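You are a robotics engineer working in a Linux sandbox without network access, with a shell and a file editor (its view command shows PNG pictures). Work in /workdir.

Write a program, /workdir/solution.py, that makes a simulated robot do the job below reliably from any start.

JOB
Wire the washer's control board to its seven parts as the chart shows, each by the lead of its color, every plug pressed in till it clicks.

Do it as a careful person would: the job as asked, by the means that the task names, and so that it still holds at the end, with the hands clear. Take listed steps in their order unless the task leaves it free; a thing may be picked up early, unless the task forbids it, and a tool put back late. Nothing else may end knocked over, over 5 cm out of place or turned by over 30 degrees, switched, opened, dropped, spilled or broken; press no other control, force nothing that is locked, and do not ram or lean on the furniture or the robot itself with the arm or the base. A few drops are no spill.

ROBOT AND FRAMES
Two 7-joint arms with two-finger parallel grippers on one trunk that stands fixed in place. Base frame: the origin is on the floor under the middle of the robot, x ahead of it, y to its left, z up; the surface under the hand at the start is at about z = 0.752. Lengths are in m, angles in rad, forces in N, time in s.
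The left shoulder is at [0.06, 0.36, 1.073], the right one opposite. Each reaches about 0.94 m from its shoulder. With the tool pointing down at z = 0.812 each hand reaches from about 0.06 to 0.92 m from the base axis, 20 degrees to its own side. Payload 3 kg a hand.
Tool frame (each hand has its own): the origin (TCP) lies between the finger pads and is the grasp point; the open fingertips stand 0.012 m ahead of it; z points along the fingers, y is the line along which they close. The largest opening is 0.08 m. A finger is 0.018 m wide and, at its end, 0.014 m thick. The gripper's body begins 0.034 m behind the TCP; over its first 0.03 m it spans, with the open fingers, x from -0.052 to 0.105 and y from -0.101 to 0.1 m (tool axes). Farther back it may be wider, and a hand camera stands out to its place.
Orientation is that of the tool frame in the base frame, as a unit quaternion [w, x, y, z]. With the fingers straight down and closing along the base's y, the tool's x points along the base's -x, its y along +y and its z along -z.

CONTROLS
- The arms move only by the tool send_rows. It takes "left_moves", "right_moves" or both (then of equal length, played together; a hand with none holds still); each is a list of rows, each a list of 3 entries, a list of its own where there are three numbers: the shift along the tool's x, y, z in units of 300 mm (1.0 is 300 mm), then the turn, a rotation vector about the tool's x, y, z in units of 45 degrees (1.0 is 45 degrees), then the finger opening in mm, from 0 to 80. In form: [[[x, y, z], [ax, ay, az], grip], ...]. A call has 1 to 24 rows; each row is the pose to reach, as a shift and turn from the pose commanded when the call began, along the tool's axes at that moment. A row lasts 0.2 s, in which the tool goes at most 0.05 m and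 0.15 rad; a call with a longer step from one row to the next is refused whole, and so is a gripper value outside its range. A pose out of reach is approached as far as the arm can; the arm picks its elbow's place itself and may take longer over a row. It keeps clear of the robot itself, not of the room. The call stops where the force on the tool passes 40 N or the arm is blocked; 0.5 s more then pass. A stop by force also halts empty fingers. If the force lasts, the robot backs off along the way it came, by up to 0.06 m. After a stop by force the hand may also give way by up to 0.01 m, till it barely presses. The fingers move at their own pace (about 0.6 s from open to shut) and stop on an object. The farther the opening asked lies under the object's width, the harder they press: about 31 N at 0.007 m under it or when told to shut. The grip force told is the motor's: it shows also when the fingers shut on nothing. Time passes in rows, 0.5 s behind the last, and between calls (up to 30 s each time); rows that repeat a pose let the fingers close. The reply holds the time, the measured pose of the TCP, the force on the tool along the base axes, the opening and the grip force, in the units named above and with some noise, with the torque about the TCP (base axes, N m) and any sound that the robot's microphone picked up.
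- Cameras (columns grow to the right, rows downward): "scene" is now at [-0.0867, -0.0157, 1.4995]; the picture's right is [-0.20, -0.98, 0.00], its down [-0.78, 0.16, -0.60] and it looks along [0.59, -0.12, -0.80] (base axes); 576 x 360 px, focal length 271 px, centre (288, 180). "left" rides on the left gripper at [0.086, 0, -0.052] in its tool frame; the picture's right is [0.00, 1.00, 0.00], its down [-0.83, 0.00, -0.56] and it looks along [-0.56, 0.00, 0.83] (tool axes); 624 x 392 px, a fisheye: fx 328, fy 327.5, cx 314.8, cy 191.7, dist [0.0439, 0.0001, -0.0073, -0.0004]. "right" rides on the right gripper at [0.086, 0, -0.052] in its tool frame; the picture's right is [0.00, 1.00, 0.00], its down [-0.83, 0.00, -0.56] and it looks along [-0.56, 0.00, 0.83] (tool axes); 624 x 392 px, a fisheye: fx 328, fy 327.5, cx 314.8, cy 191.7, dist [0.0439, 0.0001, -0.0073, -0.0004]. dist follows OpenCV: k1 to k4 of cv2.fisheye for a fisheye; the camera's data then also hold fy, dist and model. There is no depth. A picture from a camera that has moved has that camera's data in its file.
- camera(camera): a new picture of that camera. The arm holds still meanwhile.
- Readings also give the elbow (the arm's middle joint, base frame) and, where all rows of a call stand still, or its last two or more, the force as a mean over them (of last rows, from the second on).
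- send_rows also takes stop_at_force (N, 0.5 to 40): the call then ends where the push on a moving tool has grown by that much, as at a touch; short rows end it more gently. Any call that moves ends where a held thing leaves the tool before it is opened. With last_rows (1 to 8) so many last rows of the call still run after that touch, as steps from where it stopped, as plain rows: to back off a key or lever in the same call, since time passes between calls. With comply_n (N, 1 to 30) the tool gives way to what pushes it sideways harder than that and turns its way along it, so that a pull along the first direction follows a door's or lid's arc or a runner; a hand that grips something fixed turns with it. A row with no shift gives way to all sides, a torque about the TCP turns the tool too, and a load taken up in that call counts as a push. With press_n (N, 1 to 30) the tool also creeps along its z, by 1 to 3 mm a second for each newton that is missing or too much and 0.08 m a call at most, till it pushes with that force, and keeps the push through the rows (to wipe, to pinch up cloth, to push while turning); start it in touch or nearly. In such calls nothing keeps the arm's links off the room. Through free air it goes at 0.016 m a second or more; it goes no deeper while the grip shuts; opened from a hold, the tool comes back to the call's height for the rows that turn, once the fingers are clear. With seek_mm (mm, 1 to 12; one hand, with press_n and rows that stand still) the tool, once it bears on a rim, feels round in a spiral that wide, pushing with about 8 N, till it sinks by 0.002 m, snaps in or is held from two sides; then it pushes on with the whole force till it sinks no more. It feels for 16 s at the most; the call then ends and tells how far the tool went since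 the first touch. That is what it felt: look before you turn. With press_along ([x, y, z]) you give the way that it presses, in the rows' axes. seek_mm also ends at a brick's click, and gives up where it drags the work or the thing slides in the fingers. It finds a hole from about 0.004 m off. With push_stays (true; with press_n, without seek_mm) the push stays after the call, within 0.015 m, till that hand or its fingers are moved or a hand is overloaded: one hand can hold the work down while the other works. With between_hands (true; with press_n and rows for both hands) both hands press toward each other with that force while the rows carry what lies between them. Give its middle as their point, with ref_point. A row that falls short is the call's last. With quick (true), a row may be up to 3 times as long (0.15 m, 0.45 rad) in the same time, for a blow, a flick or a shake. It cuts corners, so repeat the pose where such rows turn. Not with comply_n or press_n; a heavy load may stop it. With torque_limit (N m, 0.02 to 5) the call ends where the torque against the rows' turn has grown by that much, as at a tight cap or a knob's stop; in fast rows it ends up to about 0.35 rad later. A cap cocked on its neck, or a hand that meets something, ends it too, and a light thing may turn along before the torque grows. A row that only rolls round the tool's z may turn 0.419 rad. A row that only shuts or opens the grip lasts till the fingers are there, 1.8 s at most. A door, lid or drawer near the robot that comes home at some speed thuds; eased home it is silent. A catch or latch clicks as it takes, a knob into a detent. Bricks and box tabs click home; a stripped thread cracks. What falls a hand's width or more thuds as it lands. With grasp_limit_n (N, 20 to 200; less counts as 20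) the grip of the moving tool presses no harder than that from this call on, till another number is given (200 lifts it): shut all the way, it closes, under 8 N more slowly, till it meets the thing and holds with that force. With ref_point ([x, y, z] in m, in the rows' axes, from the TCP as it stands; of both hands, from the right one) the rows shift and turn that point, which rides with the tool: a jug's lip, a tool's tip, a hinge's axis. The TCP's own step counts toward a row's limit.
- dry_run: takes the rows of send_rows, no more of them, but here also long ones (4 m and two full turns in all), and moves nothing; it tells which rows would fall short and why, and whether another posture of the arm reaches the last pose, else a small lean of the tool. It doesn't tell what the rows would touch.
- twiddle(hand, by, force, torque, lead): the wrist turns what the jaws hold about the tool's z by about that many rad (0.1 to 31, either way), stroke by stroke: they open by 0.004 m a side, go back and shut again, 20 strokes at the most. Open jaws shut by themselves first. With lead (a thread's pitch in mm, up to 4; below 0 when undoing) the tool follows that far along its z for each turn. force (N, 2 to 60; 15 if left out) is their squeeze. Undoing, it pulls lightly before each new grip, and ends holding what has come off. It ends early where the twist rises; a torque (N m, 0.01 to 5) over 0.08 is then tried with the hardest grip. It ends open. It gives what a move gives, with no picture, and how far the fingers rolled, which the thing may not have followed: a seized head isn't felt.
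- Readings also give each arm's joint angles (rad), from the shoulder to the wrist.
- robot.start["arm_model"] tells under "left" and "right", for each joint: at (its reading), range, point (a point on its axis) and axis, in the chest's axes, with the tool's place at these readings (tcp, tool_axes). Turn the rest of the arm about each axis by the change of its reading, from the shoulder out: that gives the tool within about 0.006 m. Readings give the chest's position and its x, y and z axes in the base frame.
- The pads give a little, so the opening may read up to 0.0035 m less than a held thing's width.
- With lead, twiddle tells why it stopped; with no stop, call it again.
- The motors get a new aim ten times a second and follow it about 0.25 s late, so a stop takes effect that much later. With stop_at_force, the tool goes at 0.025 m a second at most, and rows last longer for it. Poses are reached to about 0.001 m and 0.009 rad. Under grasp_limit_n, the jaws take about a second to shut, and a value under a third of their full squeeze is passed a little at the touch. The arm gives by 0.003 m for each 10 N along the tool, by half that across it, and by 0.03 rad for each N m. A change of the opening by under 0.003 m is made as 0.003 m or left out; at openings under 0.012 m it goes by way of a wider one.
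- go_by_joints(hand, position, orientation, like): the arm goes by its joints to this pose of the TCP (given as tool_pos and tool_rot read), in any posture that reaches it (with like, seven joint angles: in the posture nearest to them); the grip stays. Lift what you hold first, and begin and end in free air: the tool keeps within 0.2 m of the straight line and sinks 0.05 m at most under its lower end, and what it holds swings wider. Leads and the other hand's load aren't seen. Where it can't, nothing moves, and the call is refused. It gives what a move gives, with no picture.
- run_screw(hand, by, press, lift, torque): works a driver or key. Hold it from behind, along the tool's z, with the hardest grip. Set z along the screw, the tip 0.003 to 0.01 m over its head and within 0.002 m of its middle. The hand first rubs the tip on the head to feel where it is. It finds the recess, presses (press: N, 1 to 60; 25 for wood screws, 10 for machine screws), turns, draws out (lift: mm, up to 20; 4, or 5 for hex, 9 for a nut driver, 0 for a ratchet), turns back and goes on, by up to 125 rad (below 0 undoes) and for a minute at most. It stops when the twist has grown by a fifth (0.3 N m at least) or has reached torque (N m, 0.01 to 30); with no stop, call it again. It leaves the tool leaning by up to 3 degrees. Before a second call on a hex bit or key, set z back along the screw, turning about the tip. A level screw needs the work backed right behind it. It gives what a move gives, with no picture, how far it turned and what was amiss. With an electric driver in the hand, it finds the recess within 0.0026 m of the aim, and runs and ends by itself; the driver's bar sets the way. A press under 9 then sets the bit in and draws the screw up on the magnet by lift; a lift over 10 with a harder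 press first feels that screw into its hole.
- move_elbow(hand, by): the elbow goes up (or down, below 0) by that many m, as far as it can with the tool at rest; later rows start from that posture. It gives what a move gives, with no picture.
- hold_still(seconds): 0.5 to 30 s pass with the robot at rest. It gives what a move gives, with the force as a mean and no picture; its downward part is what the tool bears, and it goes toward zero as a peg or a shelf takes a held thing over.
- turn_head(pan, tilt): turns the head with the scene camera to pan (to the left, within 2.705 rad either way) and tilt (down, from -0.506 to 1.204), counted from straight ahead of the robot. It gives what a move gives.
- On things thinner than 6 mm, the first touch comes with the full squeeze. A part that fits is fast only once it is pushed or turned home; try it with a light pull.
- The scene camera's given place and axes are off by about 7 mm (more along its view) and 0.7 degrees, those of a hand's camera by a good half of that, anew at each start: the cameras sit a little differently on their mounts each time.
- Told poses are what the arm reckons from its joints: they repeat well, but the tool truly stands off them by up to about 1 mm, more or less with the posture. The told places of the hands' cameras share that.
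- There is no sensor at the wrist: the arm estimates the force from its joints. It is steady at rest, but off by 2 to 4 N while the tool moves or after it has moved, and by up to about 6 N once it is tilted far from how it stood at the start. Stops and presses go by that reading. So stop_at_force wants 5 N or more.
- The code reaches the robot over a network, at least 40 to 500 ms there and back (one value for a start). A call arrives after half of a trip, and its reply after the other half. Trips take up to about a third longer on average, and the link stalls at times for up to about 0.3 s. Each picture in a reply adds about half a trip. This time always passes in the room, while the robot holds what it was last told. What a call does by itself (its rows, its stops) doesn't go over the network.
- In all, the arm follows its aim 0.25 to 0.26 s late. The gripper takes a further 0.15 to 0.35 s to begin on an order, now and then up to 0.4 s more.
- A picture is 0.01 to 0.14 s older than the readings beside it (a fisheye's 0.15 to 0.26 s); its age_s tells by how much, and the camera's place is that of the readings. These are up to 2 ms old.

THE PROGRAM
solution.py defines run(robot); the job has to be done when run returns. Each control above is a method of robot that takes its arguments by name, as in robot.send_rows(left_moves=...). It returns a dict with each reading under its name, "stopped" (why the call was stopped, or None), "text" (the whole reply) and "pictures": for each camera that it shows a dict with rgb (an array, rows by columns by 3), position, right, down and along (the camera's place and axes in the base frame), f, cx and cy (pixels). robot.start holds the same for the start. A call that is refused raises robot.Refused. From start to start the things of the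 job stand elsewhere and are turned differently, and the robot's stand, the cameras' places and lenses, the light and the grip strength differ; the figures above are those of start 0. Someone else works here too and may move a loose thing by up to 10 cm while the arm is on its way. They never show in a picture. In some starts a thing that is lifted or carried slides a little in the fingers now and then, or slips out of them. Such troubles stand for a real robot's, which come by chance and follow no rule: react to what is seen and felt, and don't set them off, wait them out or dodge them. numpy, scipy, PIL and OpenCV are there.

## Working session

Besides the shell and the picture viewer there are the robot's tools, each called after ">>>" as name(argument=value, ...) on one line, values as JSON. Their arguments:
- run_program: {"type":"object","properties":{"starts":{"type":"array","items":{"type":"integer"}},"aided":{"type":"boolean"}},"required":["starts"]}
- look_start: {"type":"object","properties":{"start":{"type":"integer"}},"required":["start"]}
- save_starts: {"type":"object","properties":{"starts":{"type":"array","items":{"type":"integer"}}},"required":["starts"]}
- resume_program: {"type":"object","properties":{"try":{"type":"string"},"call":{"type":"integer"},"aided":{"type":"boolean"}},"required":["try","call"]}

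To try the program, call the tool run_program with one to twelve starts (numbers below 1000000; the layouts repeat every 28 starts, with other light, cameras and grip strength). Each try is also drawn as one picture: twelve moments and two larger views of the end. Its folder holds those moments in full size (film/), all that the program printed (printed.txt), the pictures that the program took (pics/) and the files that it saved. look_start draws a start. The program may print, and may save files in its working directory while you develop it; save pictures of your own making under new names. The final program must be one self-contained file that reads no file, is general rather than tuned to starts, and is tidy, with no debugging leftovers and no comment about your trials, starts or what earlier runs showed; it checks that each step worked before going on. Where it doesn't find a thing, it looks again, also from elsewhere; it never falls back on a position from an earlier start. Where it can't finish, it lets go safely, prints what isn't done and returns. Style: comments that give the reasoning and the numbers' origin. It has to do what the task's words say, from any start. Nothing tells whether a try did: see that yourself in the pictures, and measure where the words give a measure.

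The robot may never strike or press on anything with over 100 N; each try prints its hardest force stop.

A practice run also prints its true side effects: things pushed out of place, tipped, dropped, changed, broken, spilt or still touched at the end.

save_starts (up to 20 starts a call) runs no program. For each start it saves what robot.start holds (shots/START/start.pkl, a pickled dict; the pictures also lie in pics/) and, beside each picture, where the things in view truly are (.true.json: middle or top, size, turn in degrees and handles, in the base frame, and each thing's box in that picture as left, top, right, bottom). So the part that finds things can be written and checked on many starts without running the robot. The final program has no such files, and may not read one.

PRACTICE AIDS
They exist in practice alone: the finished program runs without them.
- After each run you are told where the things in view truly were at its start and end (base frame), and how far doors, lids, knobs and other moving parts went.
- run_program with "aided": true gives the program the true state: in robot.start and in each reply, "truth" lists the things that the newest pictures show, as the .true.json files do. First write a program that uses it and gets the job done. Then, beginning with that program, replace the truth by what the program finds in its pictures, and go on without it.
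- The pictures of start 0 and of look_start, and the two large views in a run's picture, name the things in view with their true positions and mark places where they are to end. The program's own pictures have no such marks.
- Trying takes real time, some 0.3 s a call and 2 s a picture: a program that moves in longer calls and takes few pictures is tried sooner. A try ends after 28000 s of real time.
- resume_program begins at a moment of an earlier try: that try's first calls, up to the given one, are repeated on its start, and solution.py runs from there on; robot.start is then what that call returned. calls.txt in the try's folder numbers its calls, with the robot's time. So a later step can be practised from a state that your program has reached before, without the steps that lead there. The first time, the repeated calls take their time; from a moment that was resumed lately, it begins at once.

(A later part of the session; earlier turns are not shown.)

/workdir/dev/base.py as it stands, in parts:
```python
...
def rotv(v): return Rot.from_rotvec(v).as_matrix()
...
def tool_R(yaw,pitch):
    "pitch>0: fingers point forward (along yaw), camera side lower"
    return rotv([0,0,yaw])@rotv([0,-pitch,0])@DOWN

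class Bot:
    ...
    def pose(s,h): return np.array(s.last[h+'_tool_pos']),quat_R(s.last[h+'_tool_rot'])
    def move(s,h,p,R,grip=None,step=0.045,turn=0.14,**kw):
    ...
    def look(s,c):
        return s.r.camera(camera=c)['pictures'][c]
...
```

>>> run_program(starts=[0])

```text
start 0: the program ran to its end; ended at 43 s after 26 calls; force stops 0; side effects: none; picture: runs/005_start0/film.png
truly, at the start (base frame, m): yellow lead middle [0.547, 0.31, 0.745]; yellow plug middle [0.547, 0.206, 0.748], turned -78.0 degrees; yellow plug middle [0.586, 0.215, 0.748], turned -138.0 degrees; red lead middle [0.578, -0.47, 0.743]; red plug middle [0.507, -0.392, 0.748], turned -65.0 degrees; red plug middle [0.544, -0.373, 0.748], turned -66.0 degrees; purple lead middle [0.377, -0.509, 0.743]; purple plug middle [0.342, -0.411, 0.748], turned -82.0 degrees; purple plug middle [0.383, -0.405, 0.748], turned -79.0 degrees; blue lead middle [0.355, 0.284, 0.743]; blue plug middle [0.365, 0.181, 0.748], turned -75.0 degrees; blue plug middle [0.405, 0.193, 0.748], turned -72.0 degrees; green lead middle [0.725, 0.278, 0.743]; green plug middle [0.656, 0.2, 0.748], turned -119.0 degrees; green plug middle [0.692, 0.179, 0.748], turned -123.0 degrees; orange lead middle [0.521, 0.31, 0.744]
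truly, at the end (base frame, m): yellow lead middle [0.547, 0.31, 0.745]; yellow plug middle [0.547, 0.206, 0.748], turned -78.0 degrees; yellow plug middle [0.586, 0.215, 0.748], turned -138.0 degrees; red lead middle [0.578, -0.47, 0.743]; red plug middle [0.507, -0.392, 0.748], turned -65.0 degrees; red plug middle [0.544, -0.373, 0.748], turned -66.0 degrees; purple lead middle [0.377, -0.509, 0.743]; purple plug middle [0.342, -0.411, 0.748], turned -82.0 degrees; purple plug middle [0.383, -0.405, 0.748], turned -79.0 degrees; blue lead middle [0.355, 0.284, 0.743]; blue plug middle [0.365, 0.181, 0.748], turned -75.0 degrees; blue plug middle [0.405, 0.193, 0.748], turned -72.0 degrees; green lead middle [0.725, 0.278, 0.743]; green plug middle [0.656, 0.2, 0.748], turned -119.0 degrees; green plug middle [0.692, 0.179, 0.748], turned -123.0 degrees; orange lead middle [0.521, 0.31, 0.744]
30.446792125701904
```

```bash
cd /workdir; ls runs/005_start0 runs/005_start0/pics runs/005_start0/film; cat > dev/mont.py <<'EOF'
import sys,cv2,numpy as np
# mont.py out cols scale files...
out,cols,sc=sys.argv[1],int(sys.argv[2]),float(sys.argv[3])
ims=[]
for f in sys.argv[4:]:
    im=cv2.imread(f)
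    if 'left' in f or 'right' in f: im=im[::-1,::-1].copy()
    im=cv2.resize(im,None,fx=sc,fy=sc,interpolation=cv2.INTER_CUBIC if sc>=1 else cv2.INTER_AREA)
    cv2.putText(im,f.split('/')[-1][:-4],(3,12),0,0.45,(255,0,255),1); ims.append(im)
H=max(i.shape[0] for i in ims);W=max(i.shape[1] for i in ims)
ims=[cv2.copyMakeBorder(i,0,H-i.shape[0],0,W-i.shape[1],0) for i in ims]
while len(ims)%cols: ims.append(np.zeros_like(ims[0]))
cv2.imwrite(out,np.vstack([np.hstack(ims[i:i+cols]) for i in range(0,len(ims),cols)]))
EOF
python3 dev/mont.py v/a.png 2 1.4 $(ls runs/005_start0/pics/*.png | grep -v 000_ | head -6);python3 dev/mont.py v/b.png 2 1.4 $(ls runs/005_start0/pics/*.png | grep -v 000_ | tail -n +7 | head -6)
```

```text
runs/005_start0:
calls.txt
film
film.png
pics
printed.txt
solution.py

runs/005_start0/film:
00_0s.png
01_6s.png
02_6s.png
03_12s.png
04_17s.png
05_25s.png
06_25s.png
07_33s.png
08_41s.png
09_42s.png
10_42s.png
11_43s.png

runs/005_start0/pics:
000_left.json
000_left.png
000_right.json
000_right.png
000_scene.json
000_scene.png
003_right.json
003_right.png
006_right.json
006_right.png
008_right.json
008_right.png
010_right.json
010_right.png
013_right.json
013_right.png
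016_right.json
016_right.png
018_right.json
018_right.png
021_right.json
021_right.png
023_right.json
023_right.png
026_right.json
026_right.png
030_left.json
030_left.png
031_scene.json
031_scene.png
032_right.json
032_right.png
```

View /workdir/v/a.png

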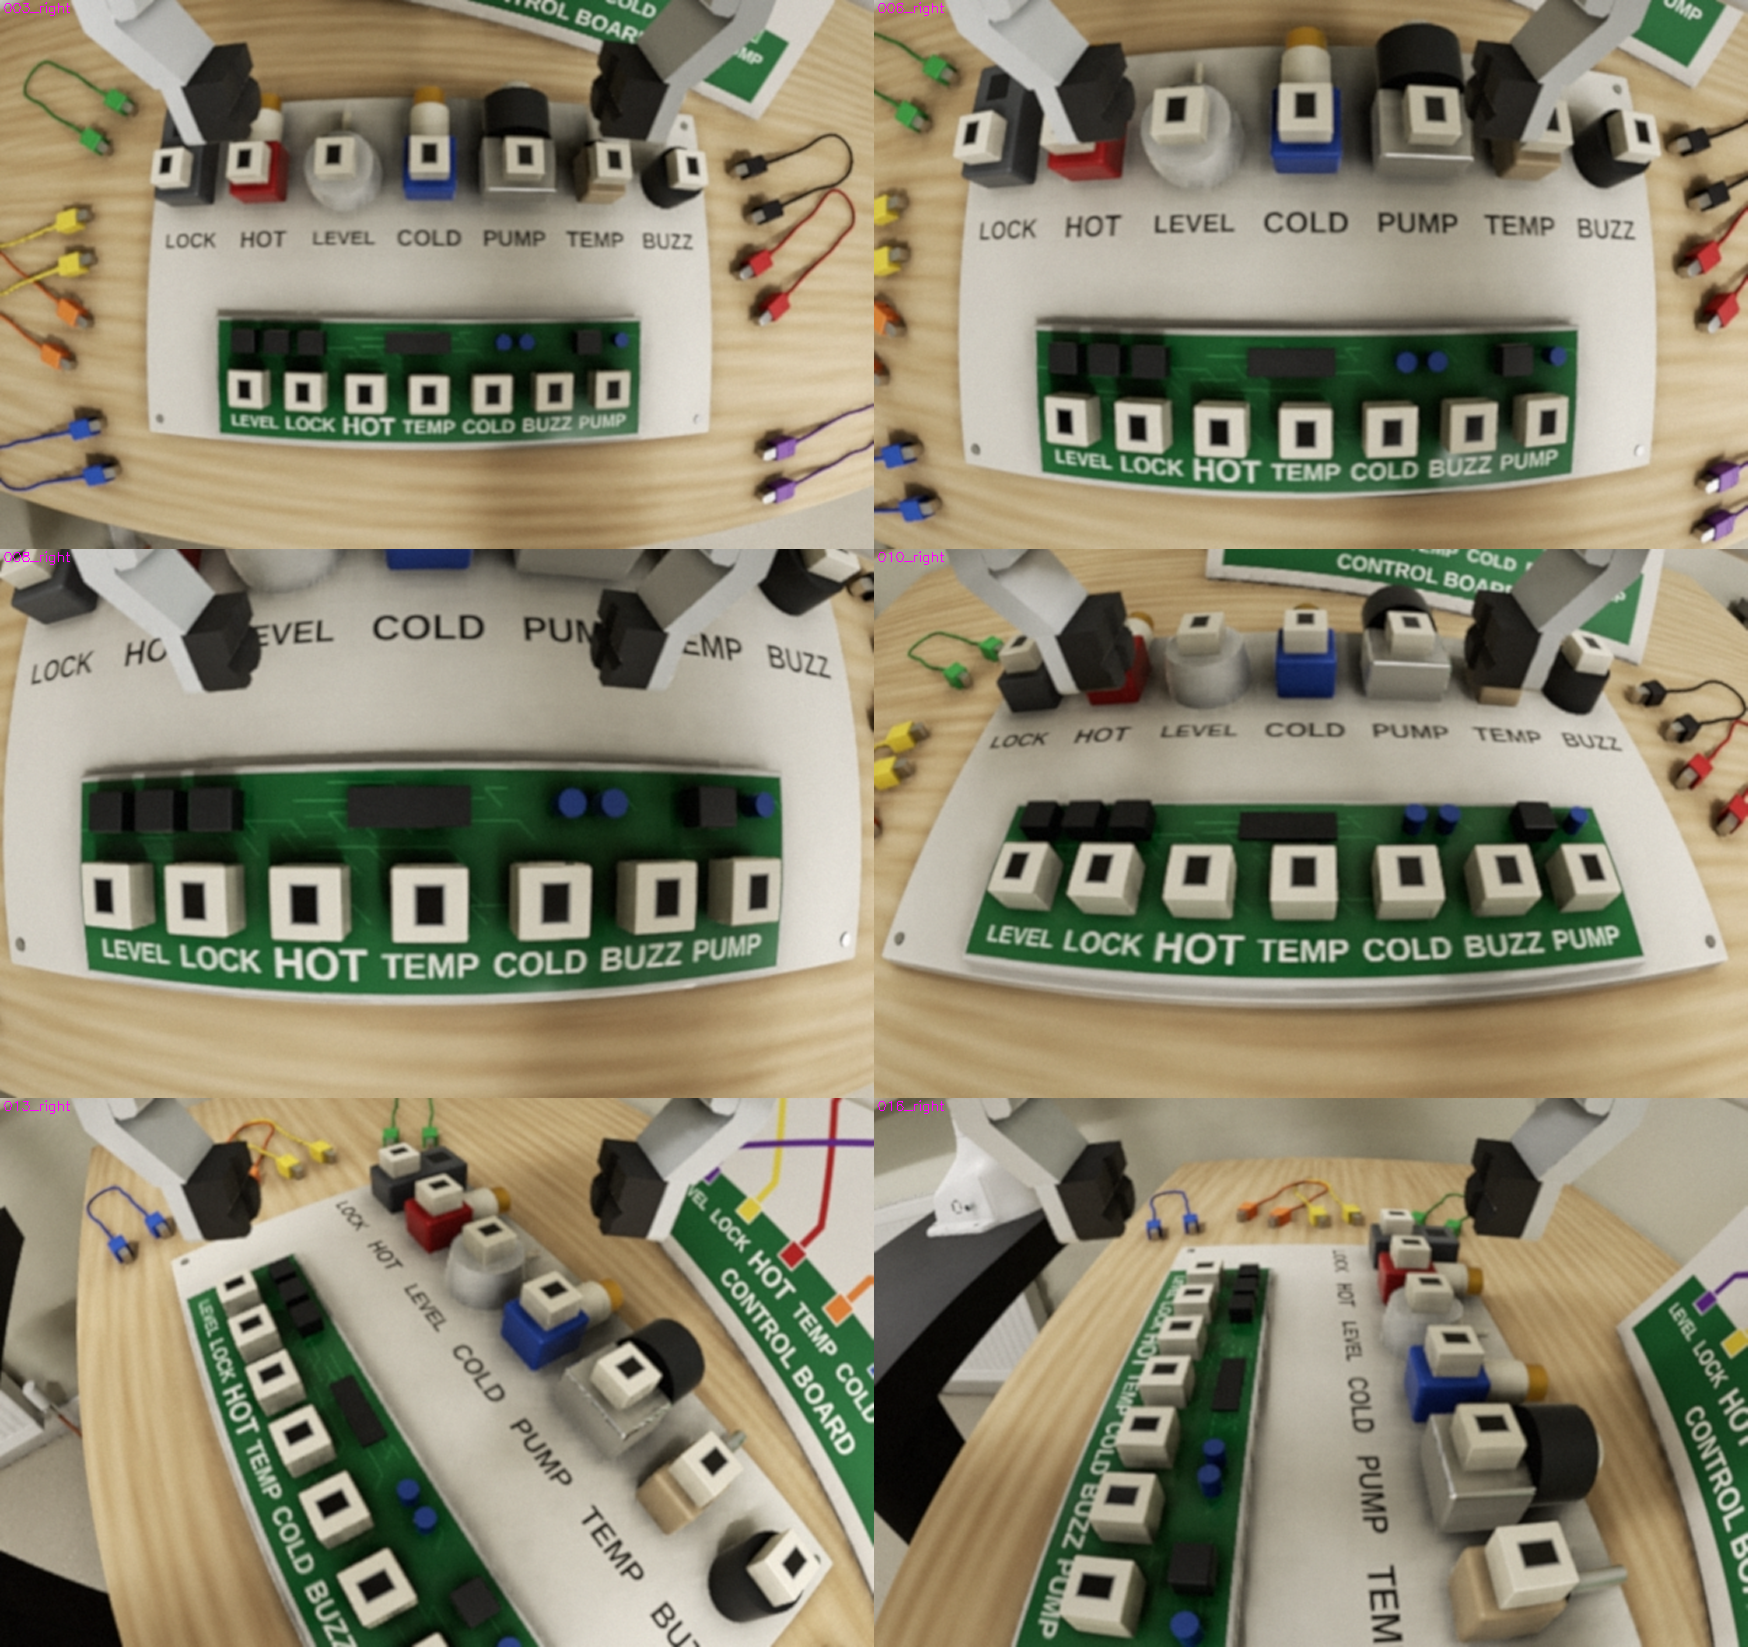

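View /workdir/v/b.png

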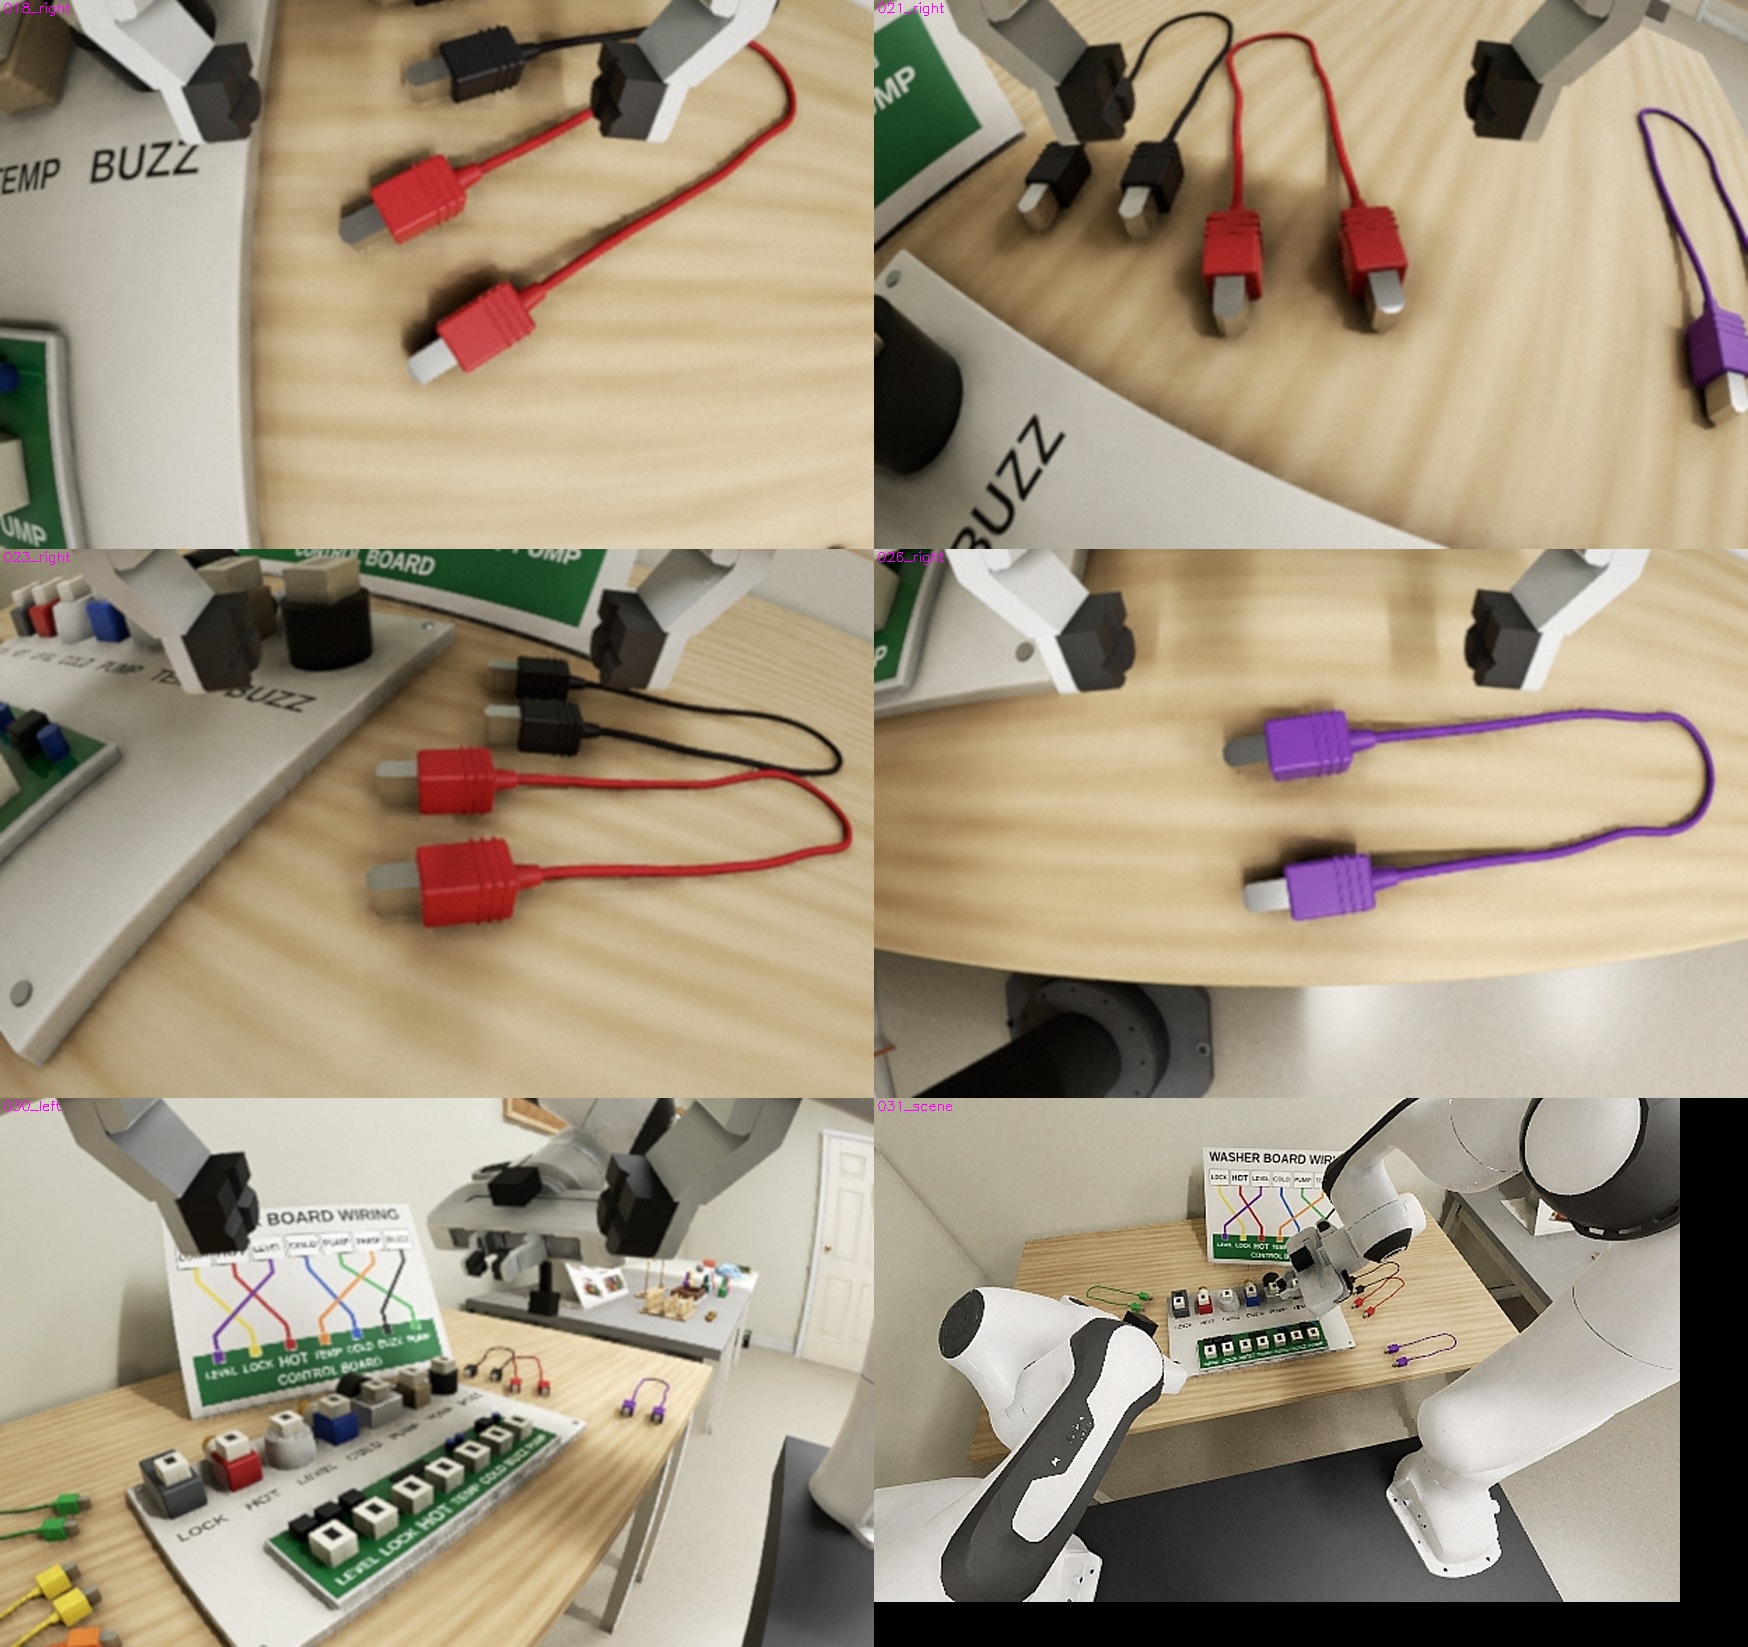

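```bash
cd /workdir; cat > dev/cam.py <<'EOF'
import numpy as np, cv2, json
def load(f):
    d=json.load(open(f[:-4]+'.json')); d['rgb']=cv2.imread(f)[:,:,::-1].copy()
    for k in ('position','right','down','along'): d[k]=np.array(d[k])
    return d
def axes(c):
    M=np.stack([c['right'],c['down'],c['along']],1); u,_,vt=np.linalg.svd(M); return u@vt
def proj(c,P):
    Q=(np.asarray(P,float)-c['position'])@axes(c)
    if 'dist' not in c: return np.stack([c['cx']+c['f']*Q[...,0]/Q[...,2],c['cy']+c['f']*Q[...,1]/Q[...,2]],-1)
    r=np.hypot(Q[...,0],Q[...,1])+1e-12; t=np.arctan2(r,Q[...,2]); k=c['dist']
    td=t*(1+k[0]*t**2+k[1]*t**4+k[2]*t**6+k[3]*t**8)
    return np.stack([c['cx']+c['f']*td*Q[...,0]/r,c['cy']+c['fy']*td*Q[...,1]/r],-1)
def ray(c,uv):
    uv=np.asarray(uv,float)
    x=(uv[...,0]-c['cx'])/c['f']; y=(uv[...,1]-c['cy'])/c.get('fy',c['f'])
    if 'dist' not in c: d=np.stack([x,y,np.ones_like(x)],-1)
    else:
        td=np.hypot(x,y)+1e-12; t=td.copy(); k=c['dist']
        for _ in range(8): t=td/(1+k[0]*t**2+k[1]*t**4+k[2]*t**6+k[3]*t**8)
        d=np.stack([np.sin(t)*x/td,np.sin(t)*y/td,np.cos(t)],-1)
    d=d@axes(c).T; return d/np.linalg.norm(d,axis=-1,keepdims=True)
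def onz(c,uv,z):
    d=ray(c,uv); return c['position']+d*((z-c['position'][2])/d[...,2])[...,None]
def ortho(c,x0,x1,y0,y1,z,res):
    xs=np.arange(x1,x0,-res); ys=np.arange(y1,y0,-res)
    X,Y=np.meshgrid(xs,ys,indexing='ij'); uv=proj(c,np.stack([X,Y,np.full_like(X,z)],-1)).astype(np.float32)
    return cv2.remap(c['rgb'],uv[...,0],uv[...,1],cv2.INTER_CUBIC)
def tri(cs,uvs):
    A=np.zeros((3,3));b=np.zeros(3)
    for c,uv in zip(cs,uvs):
        d=ray(c,uv);M=np.eye(3)-np.outer(d,d);A+=M;b+=M@c['position']
    return np.linalg.solve(A,b)
EOF
cat > dev/t1.py <<'EOF'
import sys; sys.path.insert(0,'dev')
from cam import *
np.set_printoptions(precision=4,suppress=True,linewidth=150)
D='runs/005_start0/pics/'
cs=[load(D+n+'_right.png') for n in ['003','006','008','010','013','016']]
def holes(c):
    g=cv2.cvtColor(c['rgb'],cv2.COLOR_RGB2GRAY)
    m=(g<105).astype(np.uint8); n,l,st,ce=cv2.connectedComponentsWithStats(m)
    out=[]
    for i in range(1,n):
        if 20<st[i,4]<900:
            mm=(l==i).astype(np.uint8); ring=cv2.dilate(mm,np.ones((7,7)))-cv2.dilate(mm,np.ones((3,3)))
            if np.percentile(g[ring>0],10)>140 and st[i,4]>0.55*st[i,2]*st[i,3]: out.append(ce[i])
    return np.array(out)
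H=[holes(c) for c in cs]
print([len(h) for h in H])
for uv in H[0]:
    best=None
    for z in np.arange(0.765,0.83,0.001):
        P=onz(cs[0],uv,z); e=[np.linalg.norm(h-proj(c,P),axis=1) for c,h in zip(cs,H)]
        s=sum(min(x.min(),8) for x in e)
        if best is None or s<best[0]: best=(s,[(c,h[x.argmin()]) for c,h,x in zip(cs,H,e) if x.min()<8])
    P=tri(*zip(*best[1])); print(P,len(best[1]),[np.round(np.linalg.norm(proj(c,P)-u),1).item() for c,u in best[1]])
a=cv2.imread(D+'023_right.png')[::-1,::-1][140:290,245:405]
b=cv2.imread(D+'021_right.png')[::-1,::-1][110:260,220:420]
c=cv2.imread(D+'026_right.png')[::-1,::-1][0:150,80:280]
d=cv2.imread(D+'032_right.png')[::-1,::-1][0:150,230:390]
c=(255*(c/255.)**0.55).astype(np.uint8);d=(255*(d/255.)**0.55).astype(np.uint8)
cv2.imwrite('v/a.png',cv2.resize(np.vstack([np.hstack([a,b]),np.hstack([c,d])]),None,fx=4,fy=4,interpolation=cv2.INTER_CUBIC))
EOF
python3 dev/t1.py
```

```text
[15, 14, 13, 15, 17, 13]
[ 0.4271 -0.0577  0.7601] 5 [1.0, 0.3, 2.0, 2.3, 2.0]
[ 0.4534 -0.1418  0.7777] 6 [1.0, 0.2, 2.1, 2.9, 1.4, 1.8]
[ 0.4532 -0.0992  0.7773] 6 [1.0, 0.1, 2.5, 3.1, 1.2, 1.8]
[ 0.4535 -0.1844  0.778 ] 6 [1.0, 0.3, 2.1, 2.7, 1.5, 2.3]
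[ 0.4531 -0.0564  0.777 ] 6 [0.6, 0.4, 2.4, 3.0, 1.3, 1.5]
[ 0.453  -0.0138  0.7768] 6 [1.0, 0.6, 3.0, 3.1, 1.4, 1.5]
[ 0.4538 -0.2267  0.7785] 5 [0.9, 0.0, 1.7, 1.9, 3.2]
[0.4529 0.0288 0.7767] 6 [0.9, 0.9, 3.3, 3.2, 1.4, 1.9]
[ 0.6106 -0.2871  0.797 ] 3 [1.0, 0.8, 1.1]
[0.6095 0.0893 0.7963] 4 [0.5, 1.3, 0.9, 1.3]
[ 0.6091 -0.2247  0.7979] 3 [1.2, 1.4, 1.2]
[0.6093 0.0269 0.7954] 3 [0.2, 0.2, 0.2]
[ 0.61   -0.1613  0.7971] 5 [0.8, 0.9, 0.8, 0.5, 0.5]
[ 0.6098 -0.0361  0.7966] 5 [0.7, 1.2, 1.1, 0.7, 0.7]
[ 0.6098 -0.0988  0.7971] 5 [0.7, 1.4, 0.9, 0.7, 0.7]
```

View /workdir/v/a.png

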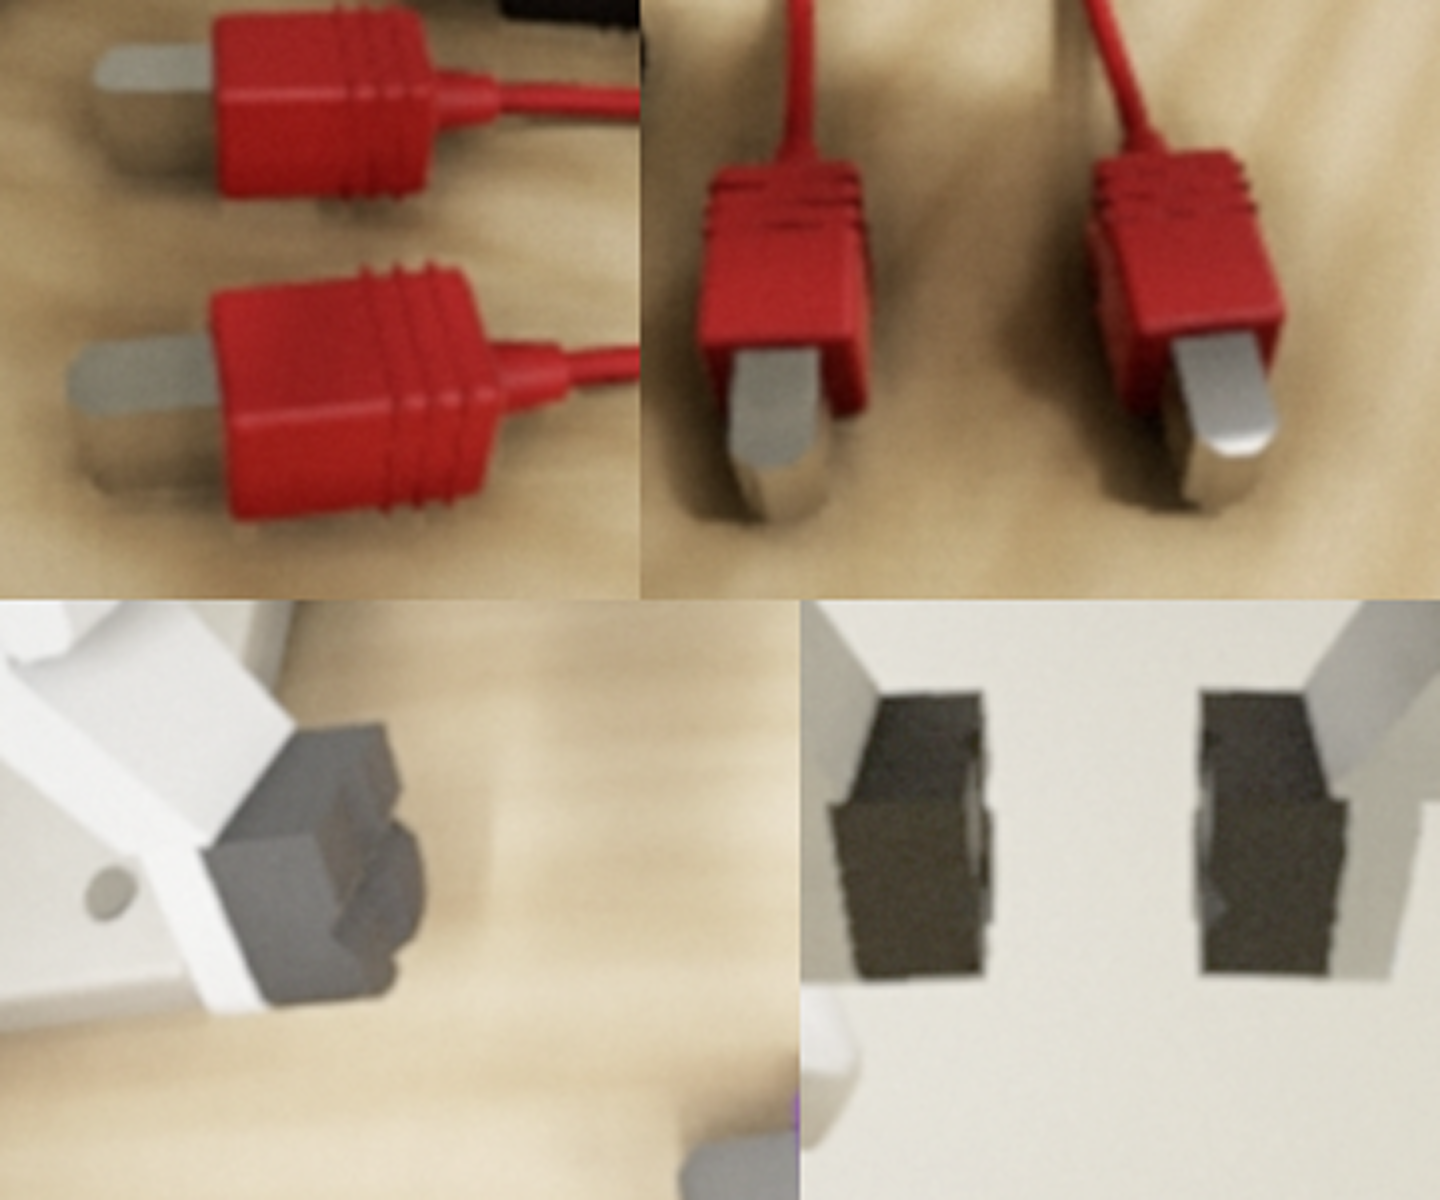

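```bash
cd /workdir
cat > dev/e2.py <<'EOF'
def run(robot):
    b=Bot(robot); t0=time.time()
    r=np.radians
    yaw=r(-65); c=np.array([np.cos(yaw),np.sin(yaw),0])
    P=np.array([0.507,-0.392,0.748])+0.009*c
    R=tool_R(yaw,r(-45))
    b.move('right',P+[0,0,0.06],R,grip=34); b.look('right')
    b.move('right',P+[0,0,0.025],R)
    o=b.move('right',P+[0,0,0.003],R,step=0.002,stop_at_force=6); print(o['text'])
    p,_=b.pose('right')
    b.move('right',p+[0,0,0.001],R); b.look('right')
    o=b.move('right',p+[0,0,0.001],R,grip=0); print(o['text']); b.look('right')
    b.move('right',P+[0,0,0.1],R); b.look('right'); b.look('scene')
    b.move('left',[0.45,-0.02,0.93],tool_R(r(-90),r(45)))
    b.look('left')
    b.move('right',[0.48,-0.28,1.22],R); 
    for i in range(4):
        b.look('left'); robot.hold_still(seconds=0.7)
    b.look('scene')
    b.move('right',[0.48,-0.28,1.22],tool_R(r(-65),r(0))); 
    b.look('left'); b.look('scene')
    robot.hold_still(seconds=3); b.look('left'); 
    b.move('right',[0.45,-0.28,0.98],tool_R(r(-90),r(0))@rotv([0,0,np.pi/2])); b.look('left'); b.look('right')
    print(time.time()-t0)
EOF
cat dev/base.py dev/e2.py > solution.py
```

```text
(no output)
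```

>>> run_program(starts=[0])

```text
start 0: the program ran to its end; ended at 48 s after 31 calls; force stops 0; side effects: wb red lead a is still touched; picture: runs/006_start0/film.png
truly, at the start (base frame, m): yellow lead middle [0.547, 0.31, 0.745]; yellow plug middle [0.547, 0.206, 0.748], turned -78.0 degrees; yellow plug middle [0.586, 0.215, 0.748], turned -138.0 degrees; red lead middle [0.578, -0.47, 0.743]; red plug middle [0.507, -0.392, 0.748], turned -65.0 degrees; red plug middle [0.544, -0.373, 0.748], turned -66.0 degrees; purple lead middle [0.377, -0.509, 0.743]; purple plug middle [0.342, -0.411, 0.748], turned -82.0 degrees; purple plug middle [0.383, -0.405, 0.748], turned -79.0 degrees; blue lead middle [0.355, 0.284, 0.743]; blue plug middle [0.365, 0.181, 0.748], turned -75.0 degrees; blue plug middle [0.405, 0.193, 0.748], turned -72.0 degrees; green lead middle [0.725, 0.278, 0.743]; green plug middle [0.656, 0.2, 0.748], turned -119.0 degrees; green plug middle [0.692, 0.179, 0.748], turned -123.0 degrees; orange lead middle [0.521, 0.31, 0.744]
truly, at the end (base frame, m): yellow lead middle [0.547, 0.31, 0.745]; yellow plug middle [0.547, 0.206, 0.748], turned -78.0 degrees; yellow plug middle [0.586, 0.215, 0.748], turned -138.0 degrees; red lead middle [0.375, -0.282, 0.919]; red plug middle [0.454, -0.279, 1.005], turned -163.0 degrees; red plug middle [0.397, -0.31, 0.758], turned 50.0 degrees; purple lead middle [0.377, -0.509, 0.743]; purple plug middle [0.342, -0.411, 0.748], turned -82.0 degrees; purple plug middle [0.383, -0.405, 0.748], turned -79.0 degrees; blue lead middle [0.355, 0.284, 0.743]; blue plug middle [0.365, 0.181, 0.748], turned -75.0 degrees; blue plug middle [0.405, 0.193, 0.748],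 turned -72.0 degrees; green lead middle [0.725, 0.278, 0.743]; green plug middle [0.656, 0.2, 0.748], turned -119.0 degrees; orange lead middle [0.521, 0.31, 0.744]; orange plug middle [0.462, 0.227, 0.748], turned -76.0 degrees
STOPPED stopped in row 12 (right hand): the force on the tool changed by as much as was asked; the commanded pose now lies on the row's line, as far along as the tool got
time: 8.1
left_tool_pos: [0.6699, 0.1774, 1.0125]
left_tool_rot: [0.0, 0.001, 1.0, 0.0]
left_wrist_force: [0.3, 1.3, -0.8]
left_ft_torque: [-0.17, 0.0, 0.1]
left_grip_width: 0.08
left_grasp_force: 0.0
left_joint angles: [0.202, 0.319, 0.099, 1.796, -0.035, 1.028, 0.312]
left_elbow: [0.2321, 0.3171, 1.3473]
right_tool_pos: [0.5107, -0.4004, 0.7551]
right_tool_rot: [-0.322, 0.498, 0.779, 0.206]
right_wrist_force: [-4.3, -2.8, -1.4]
right_ft_torque: [0.24, -0.16, -0.27]
right_grip_width: 0.0339
right_grasp_force: 0.3
right_joint angles: [-0.201, 0.628, -0.08, 2.107, 0.696, 1.108, 0.312]
right_elbow: [0.3062, -0.4171, 1.28]
right joints allow a turn about the tool's z of: [1.92, -5.061]
chest position: [0.0001, -0.0, 1.0731]
chest axes: [[1.0, 0.0, 0.0], [0.0, 1.0, 0.0], [0.0, 0.0, 1.0]]
head pan, tilt: [-0.201, 0.929]
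stopped in row 12 (right hand): the force on the tool changed by as much as was asked; the commanded pose now lies on the row's line, as far along as the tool got
time: 11.7
left_tool_pos: [0.6699, 0.1774, 1.0125]
left_tool_rot: [0.0, 0.001, 1.0, 0.0]
left_wrist_force: [0.6, 0.9, -1.0]
left_ft_torque: [-0.12, -0.01, 0.05]
left_grip_width: 0.08
left_grasp_force: 0.0
left_joint angles: [0.202, 0.319, 0.099, 1.796, -0.035, 1.028, 0.312]
left_elbow: [0.2321, 0.3171, 1.3473]
right_tool_pos: [0.5107, -0.4002, 0.756]
right_tool_rot: [-0.322, 0.494, 0.781, 0.206]
right_wrist_force: [-2.9, -1.7, -2.2]
right_ft_torque: [0.29, -0.2, -0.28]
right_grip_width: 0.0159
right_grasp_force: 30.6
right_joint angles: [-0.199, 0.628, -0.08, 2.103, 0.691, 1.112, 0.311]
right_elbow: [0.3061, -0.4162, 1.28]
right joints allow a turn about the tool's z of: [1.92, -5.061]
chest position: [0.0001, -0.0, 1.0731]
chest axes: [[1.0, 0.0, 0.0], [0.0, 1.0, 0.0], [0.0, 0.0, 1.0]]
head pan, tilt: [-0.201, 0.929]
60.57037425041199
```

```bash
cd /workdir; python3 dev/mont.py v/a.png 3 1 $(ls runs/006_start0/pics/*.png | grep -v 000_ )
```

```text
(no output)
```

View /workdir/v/a.png

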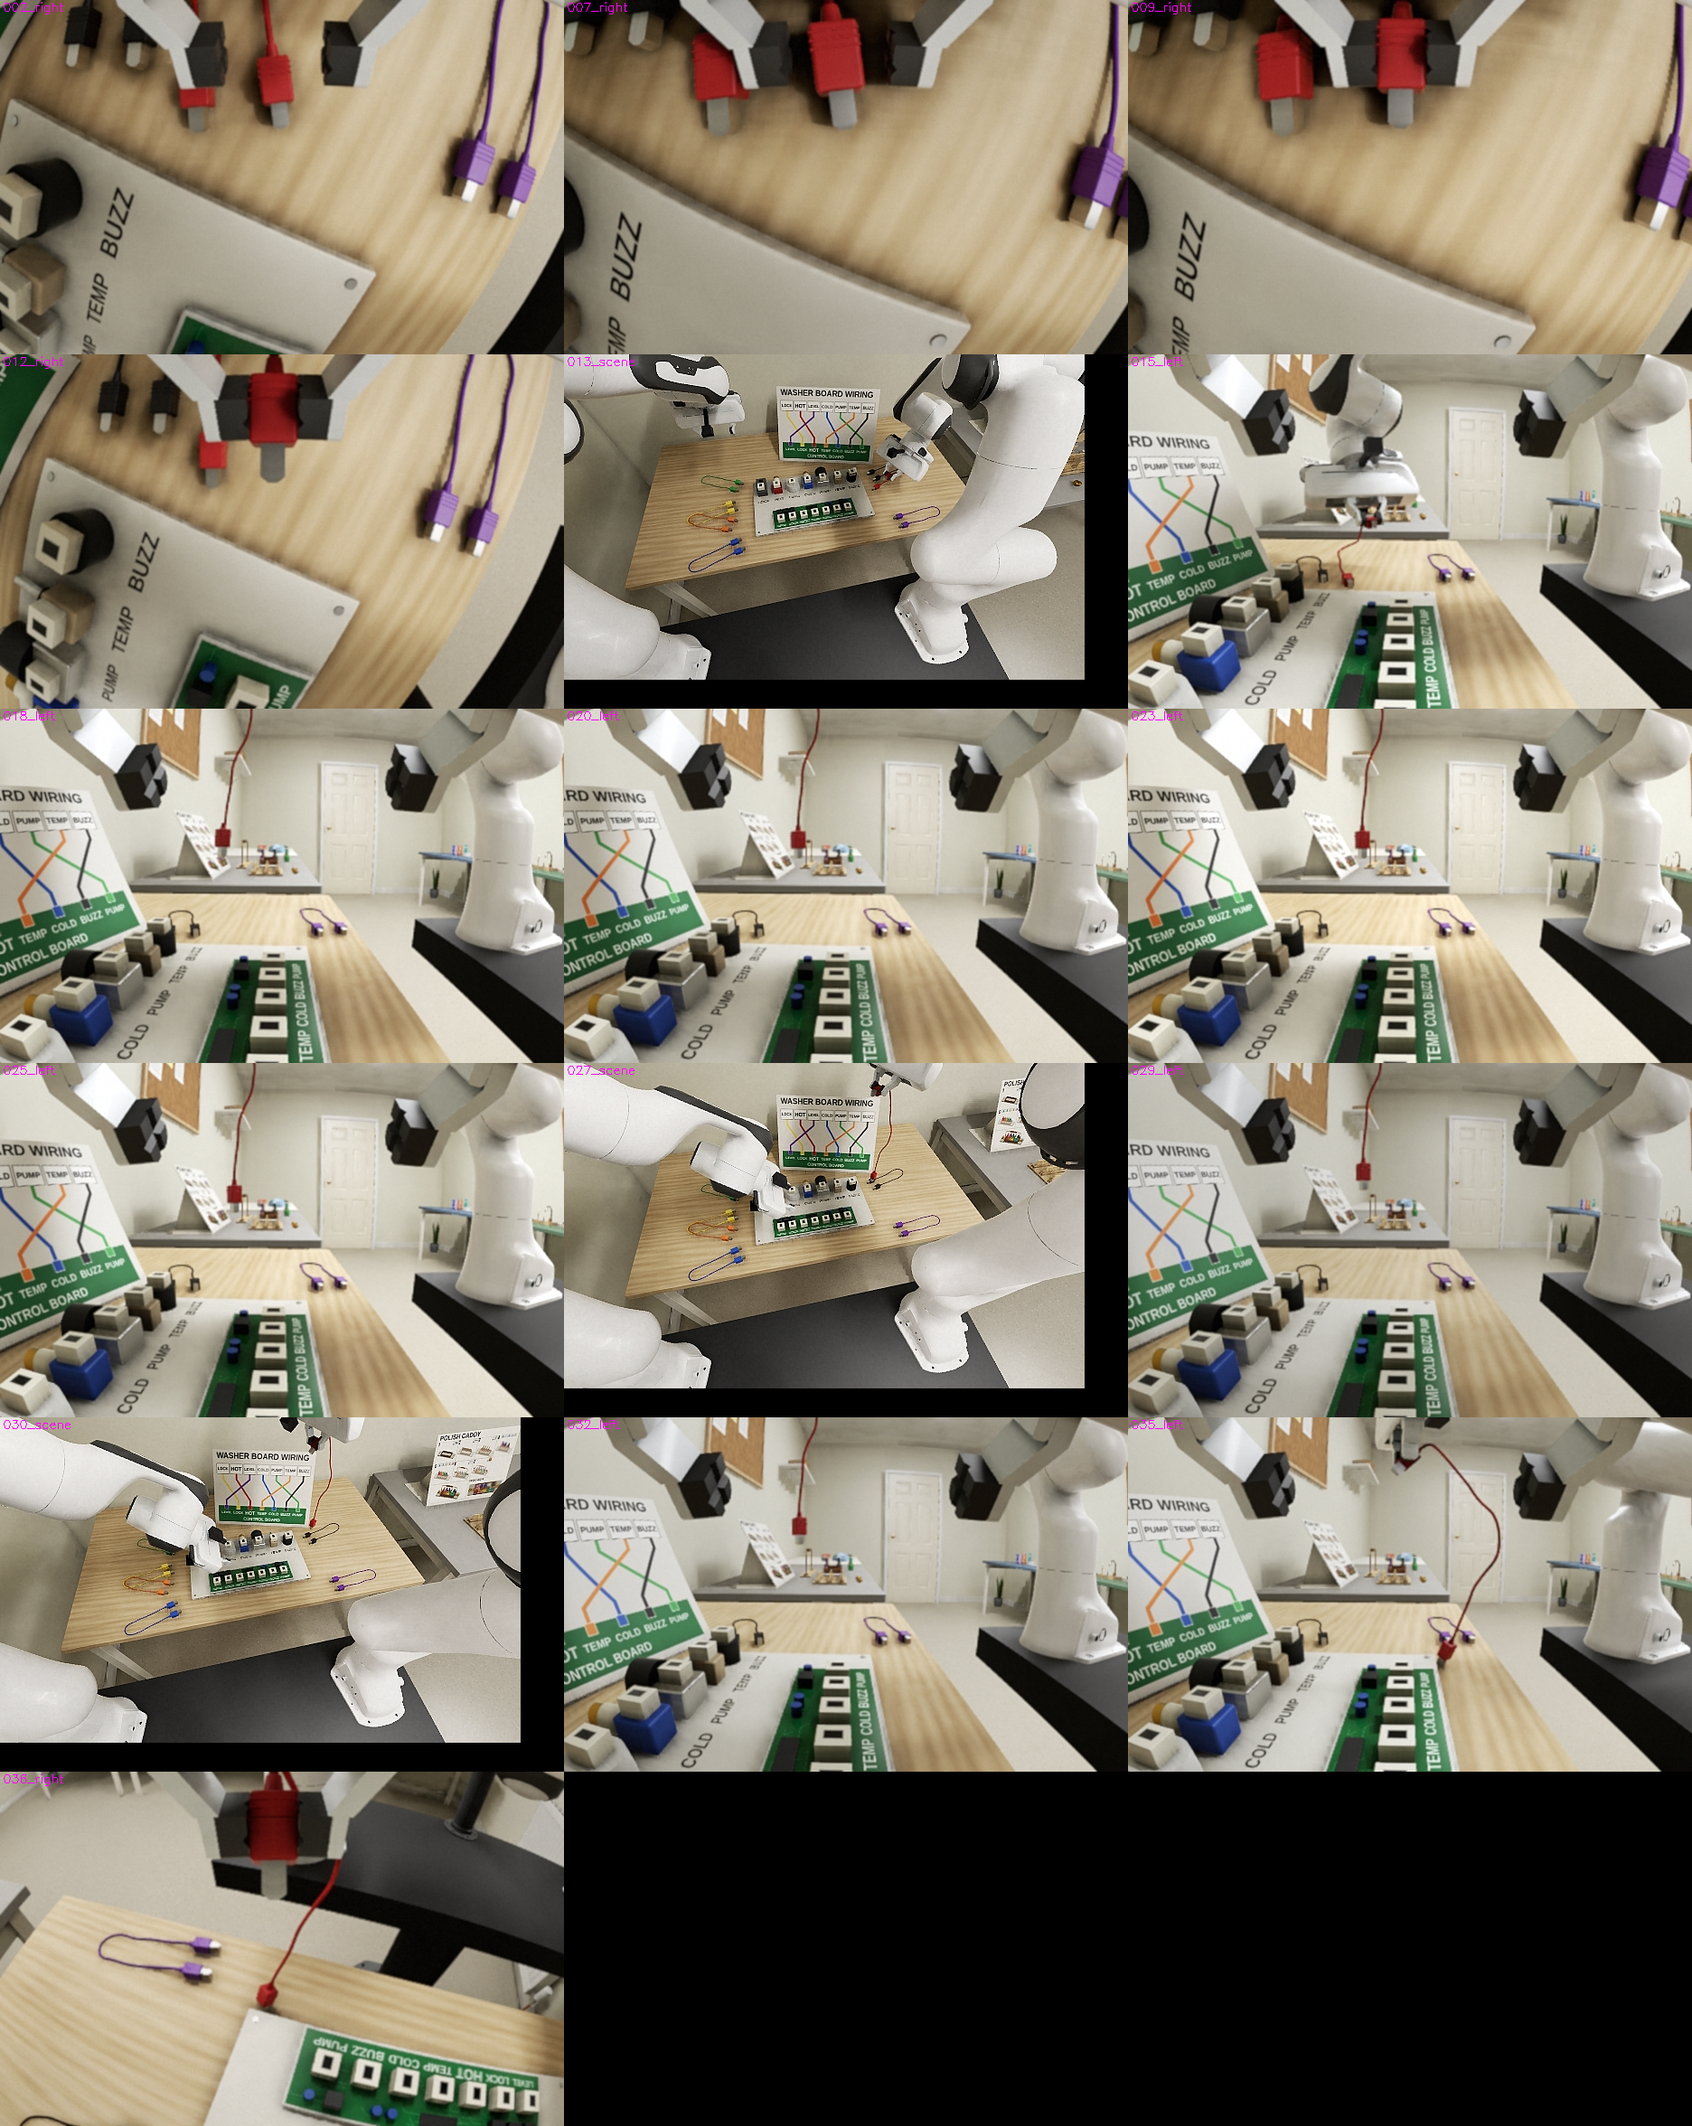

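```bash
cd /workdir; python3 -c "
import cv2,numpy as np
a=cv2.imread('runs/005_start0/pics/008_right.png')[::-1,::-1][210:290,50:350]
b=cv2.imread('runs/005_start0/pics/016_right.png')[::-1,::-1][280:390,110:260]
c=cv2.imread('runs/006_start0/pics/035_left.png')[::-1,::-1][0:110,230:380]
cv2.imwrite('v/a.png',cv2.resize(np.vstack([a,np.hstack([b,c])]),None,fx=5,fy=5,interpolation=cv2.INTER_CUBIC))
"
```

```text
(no output)
```

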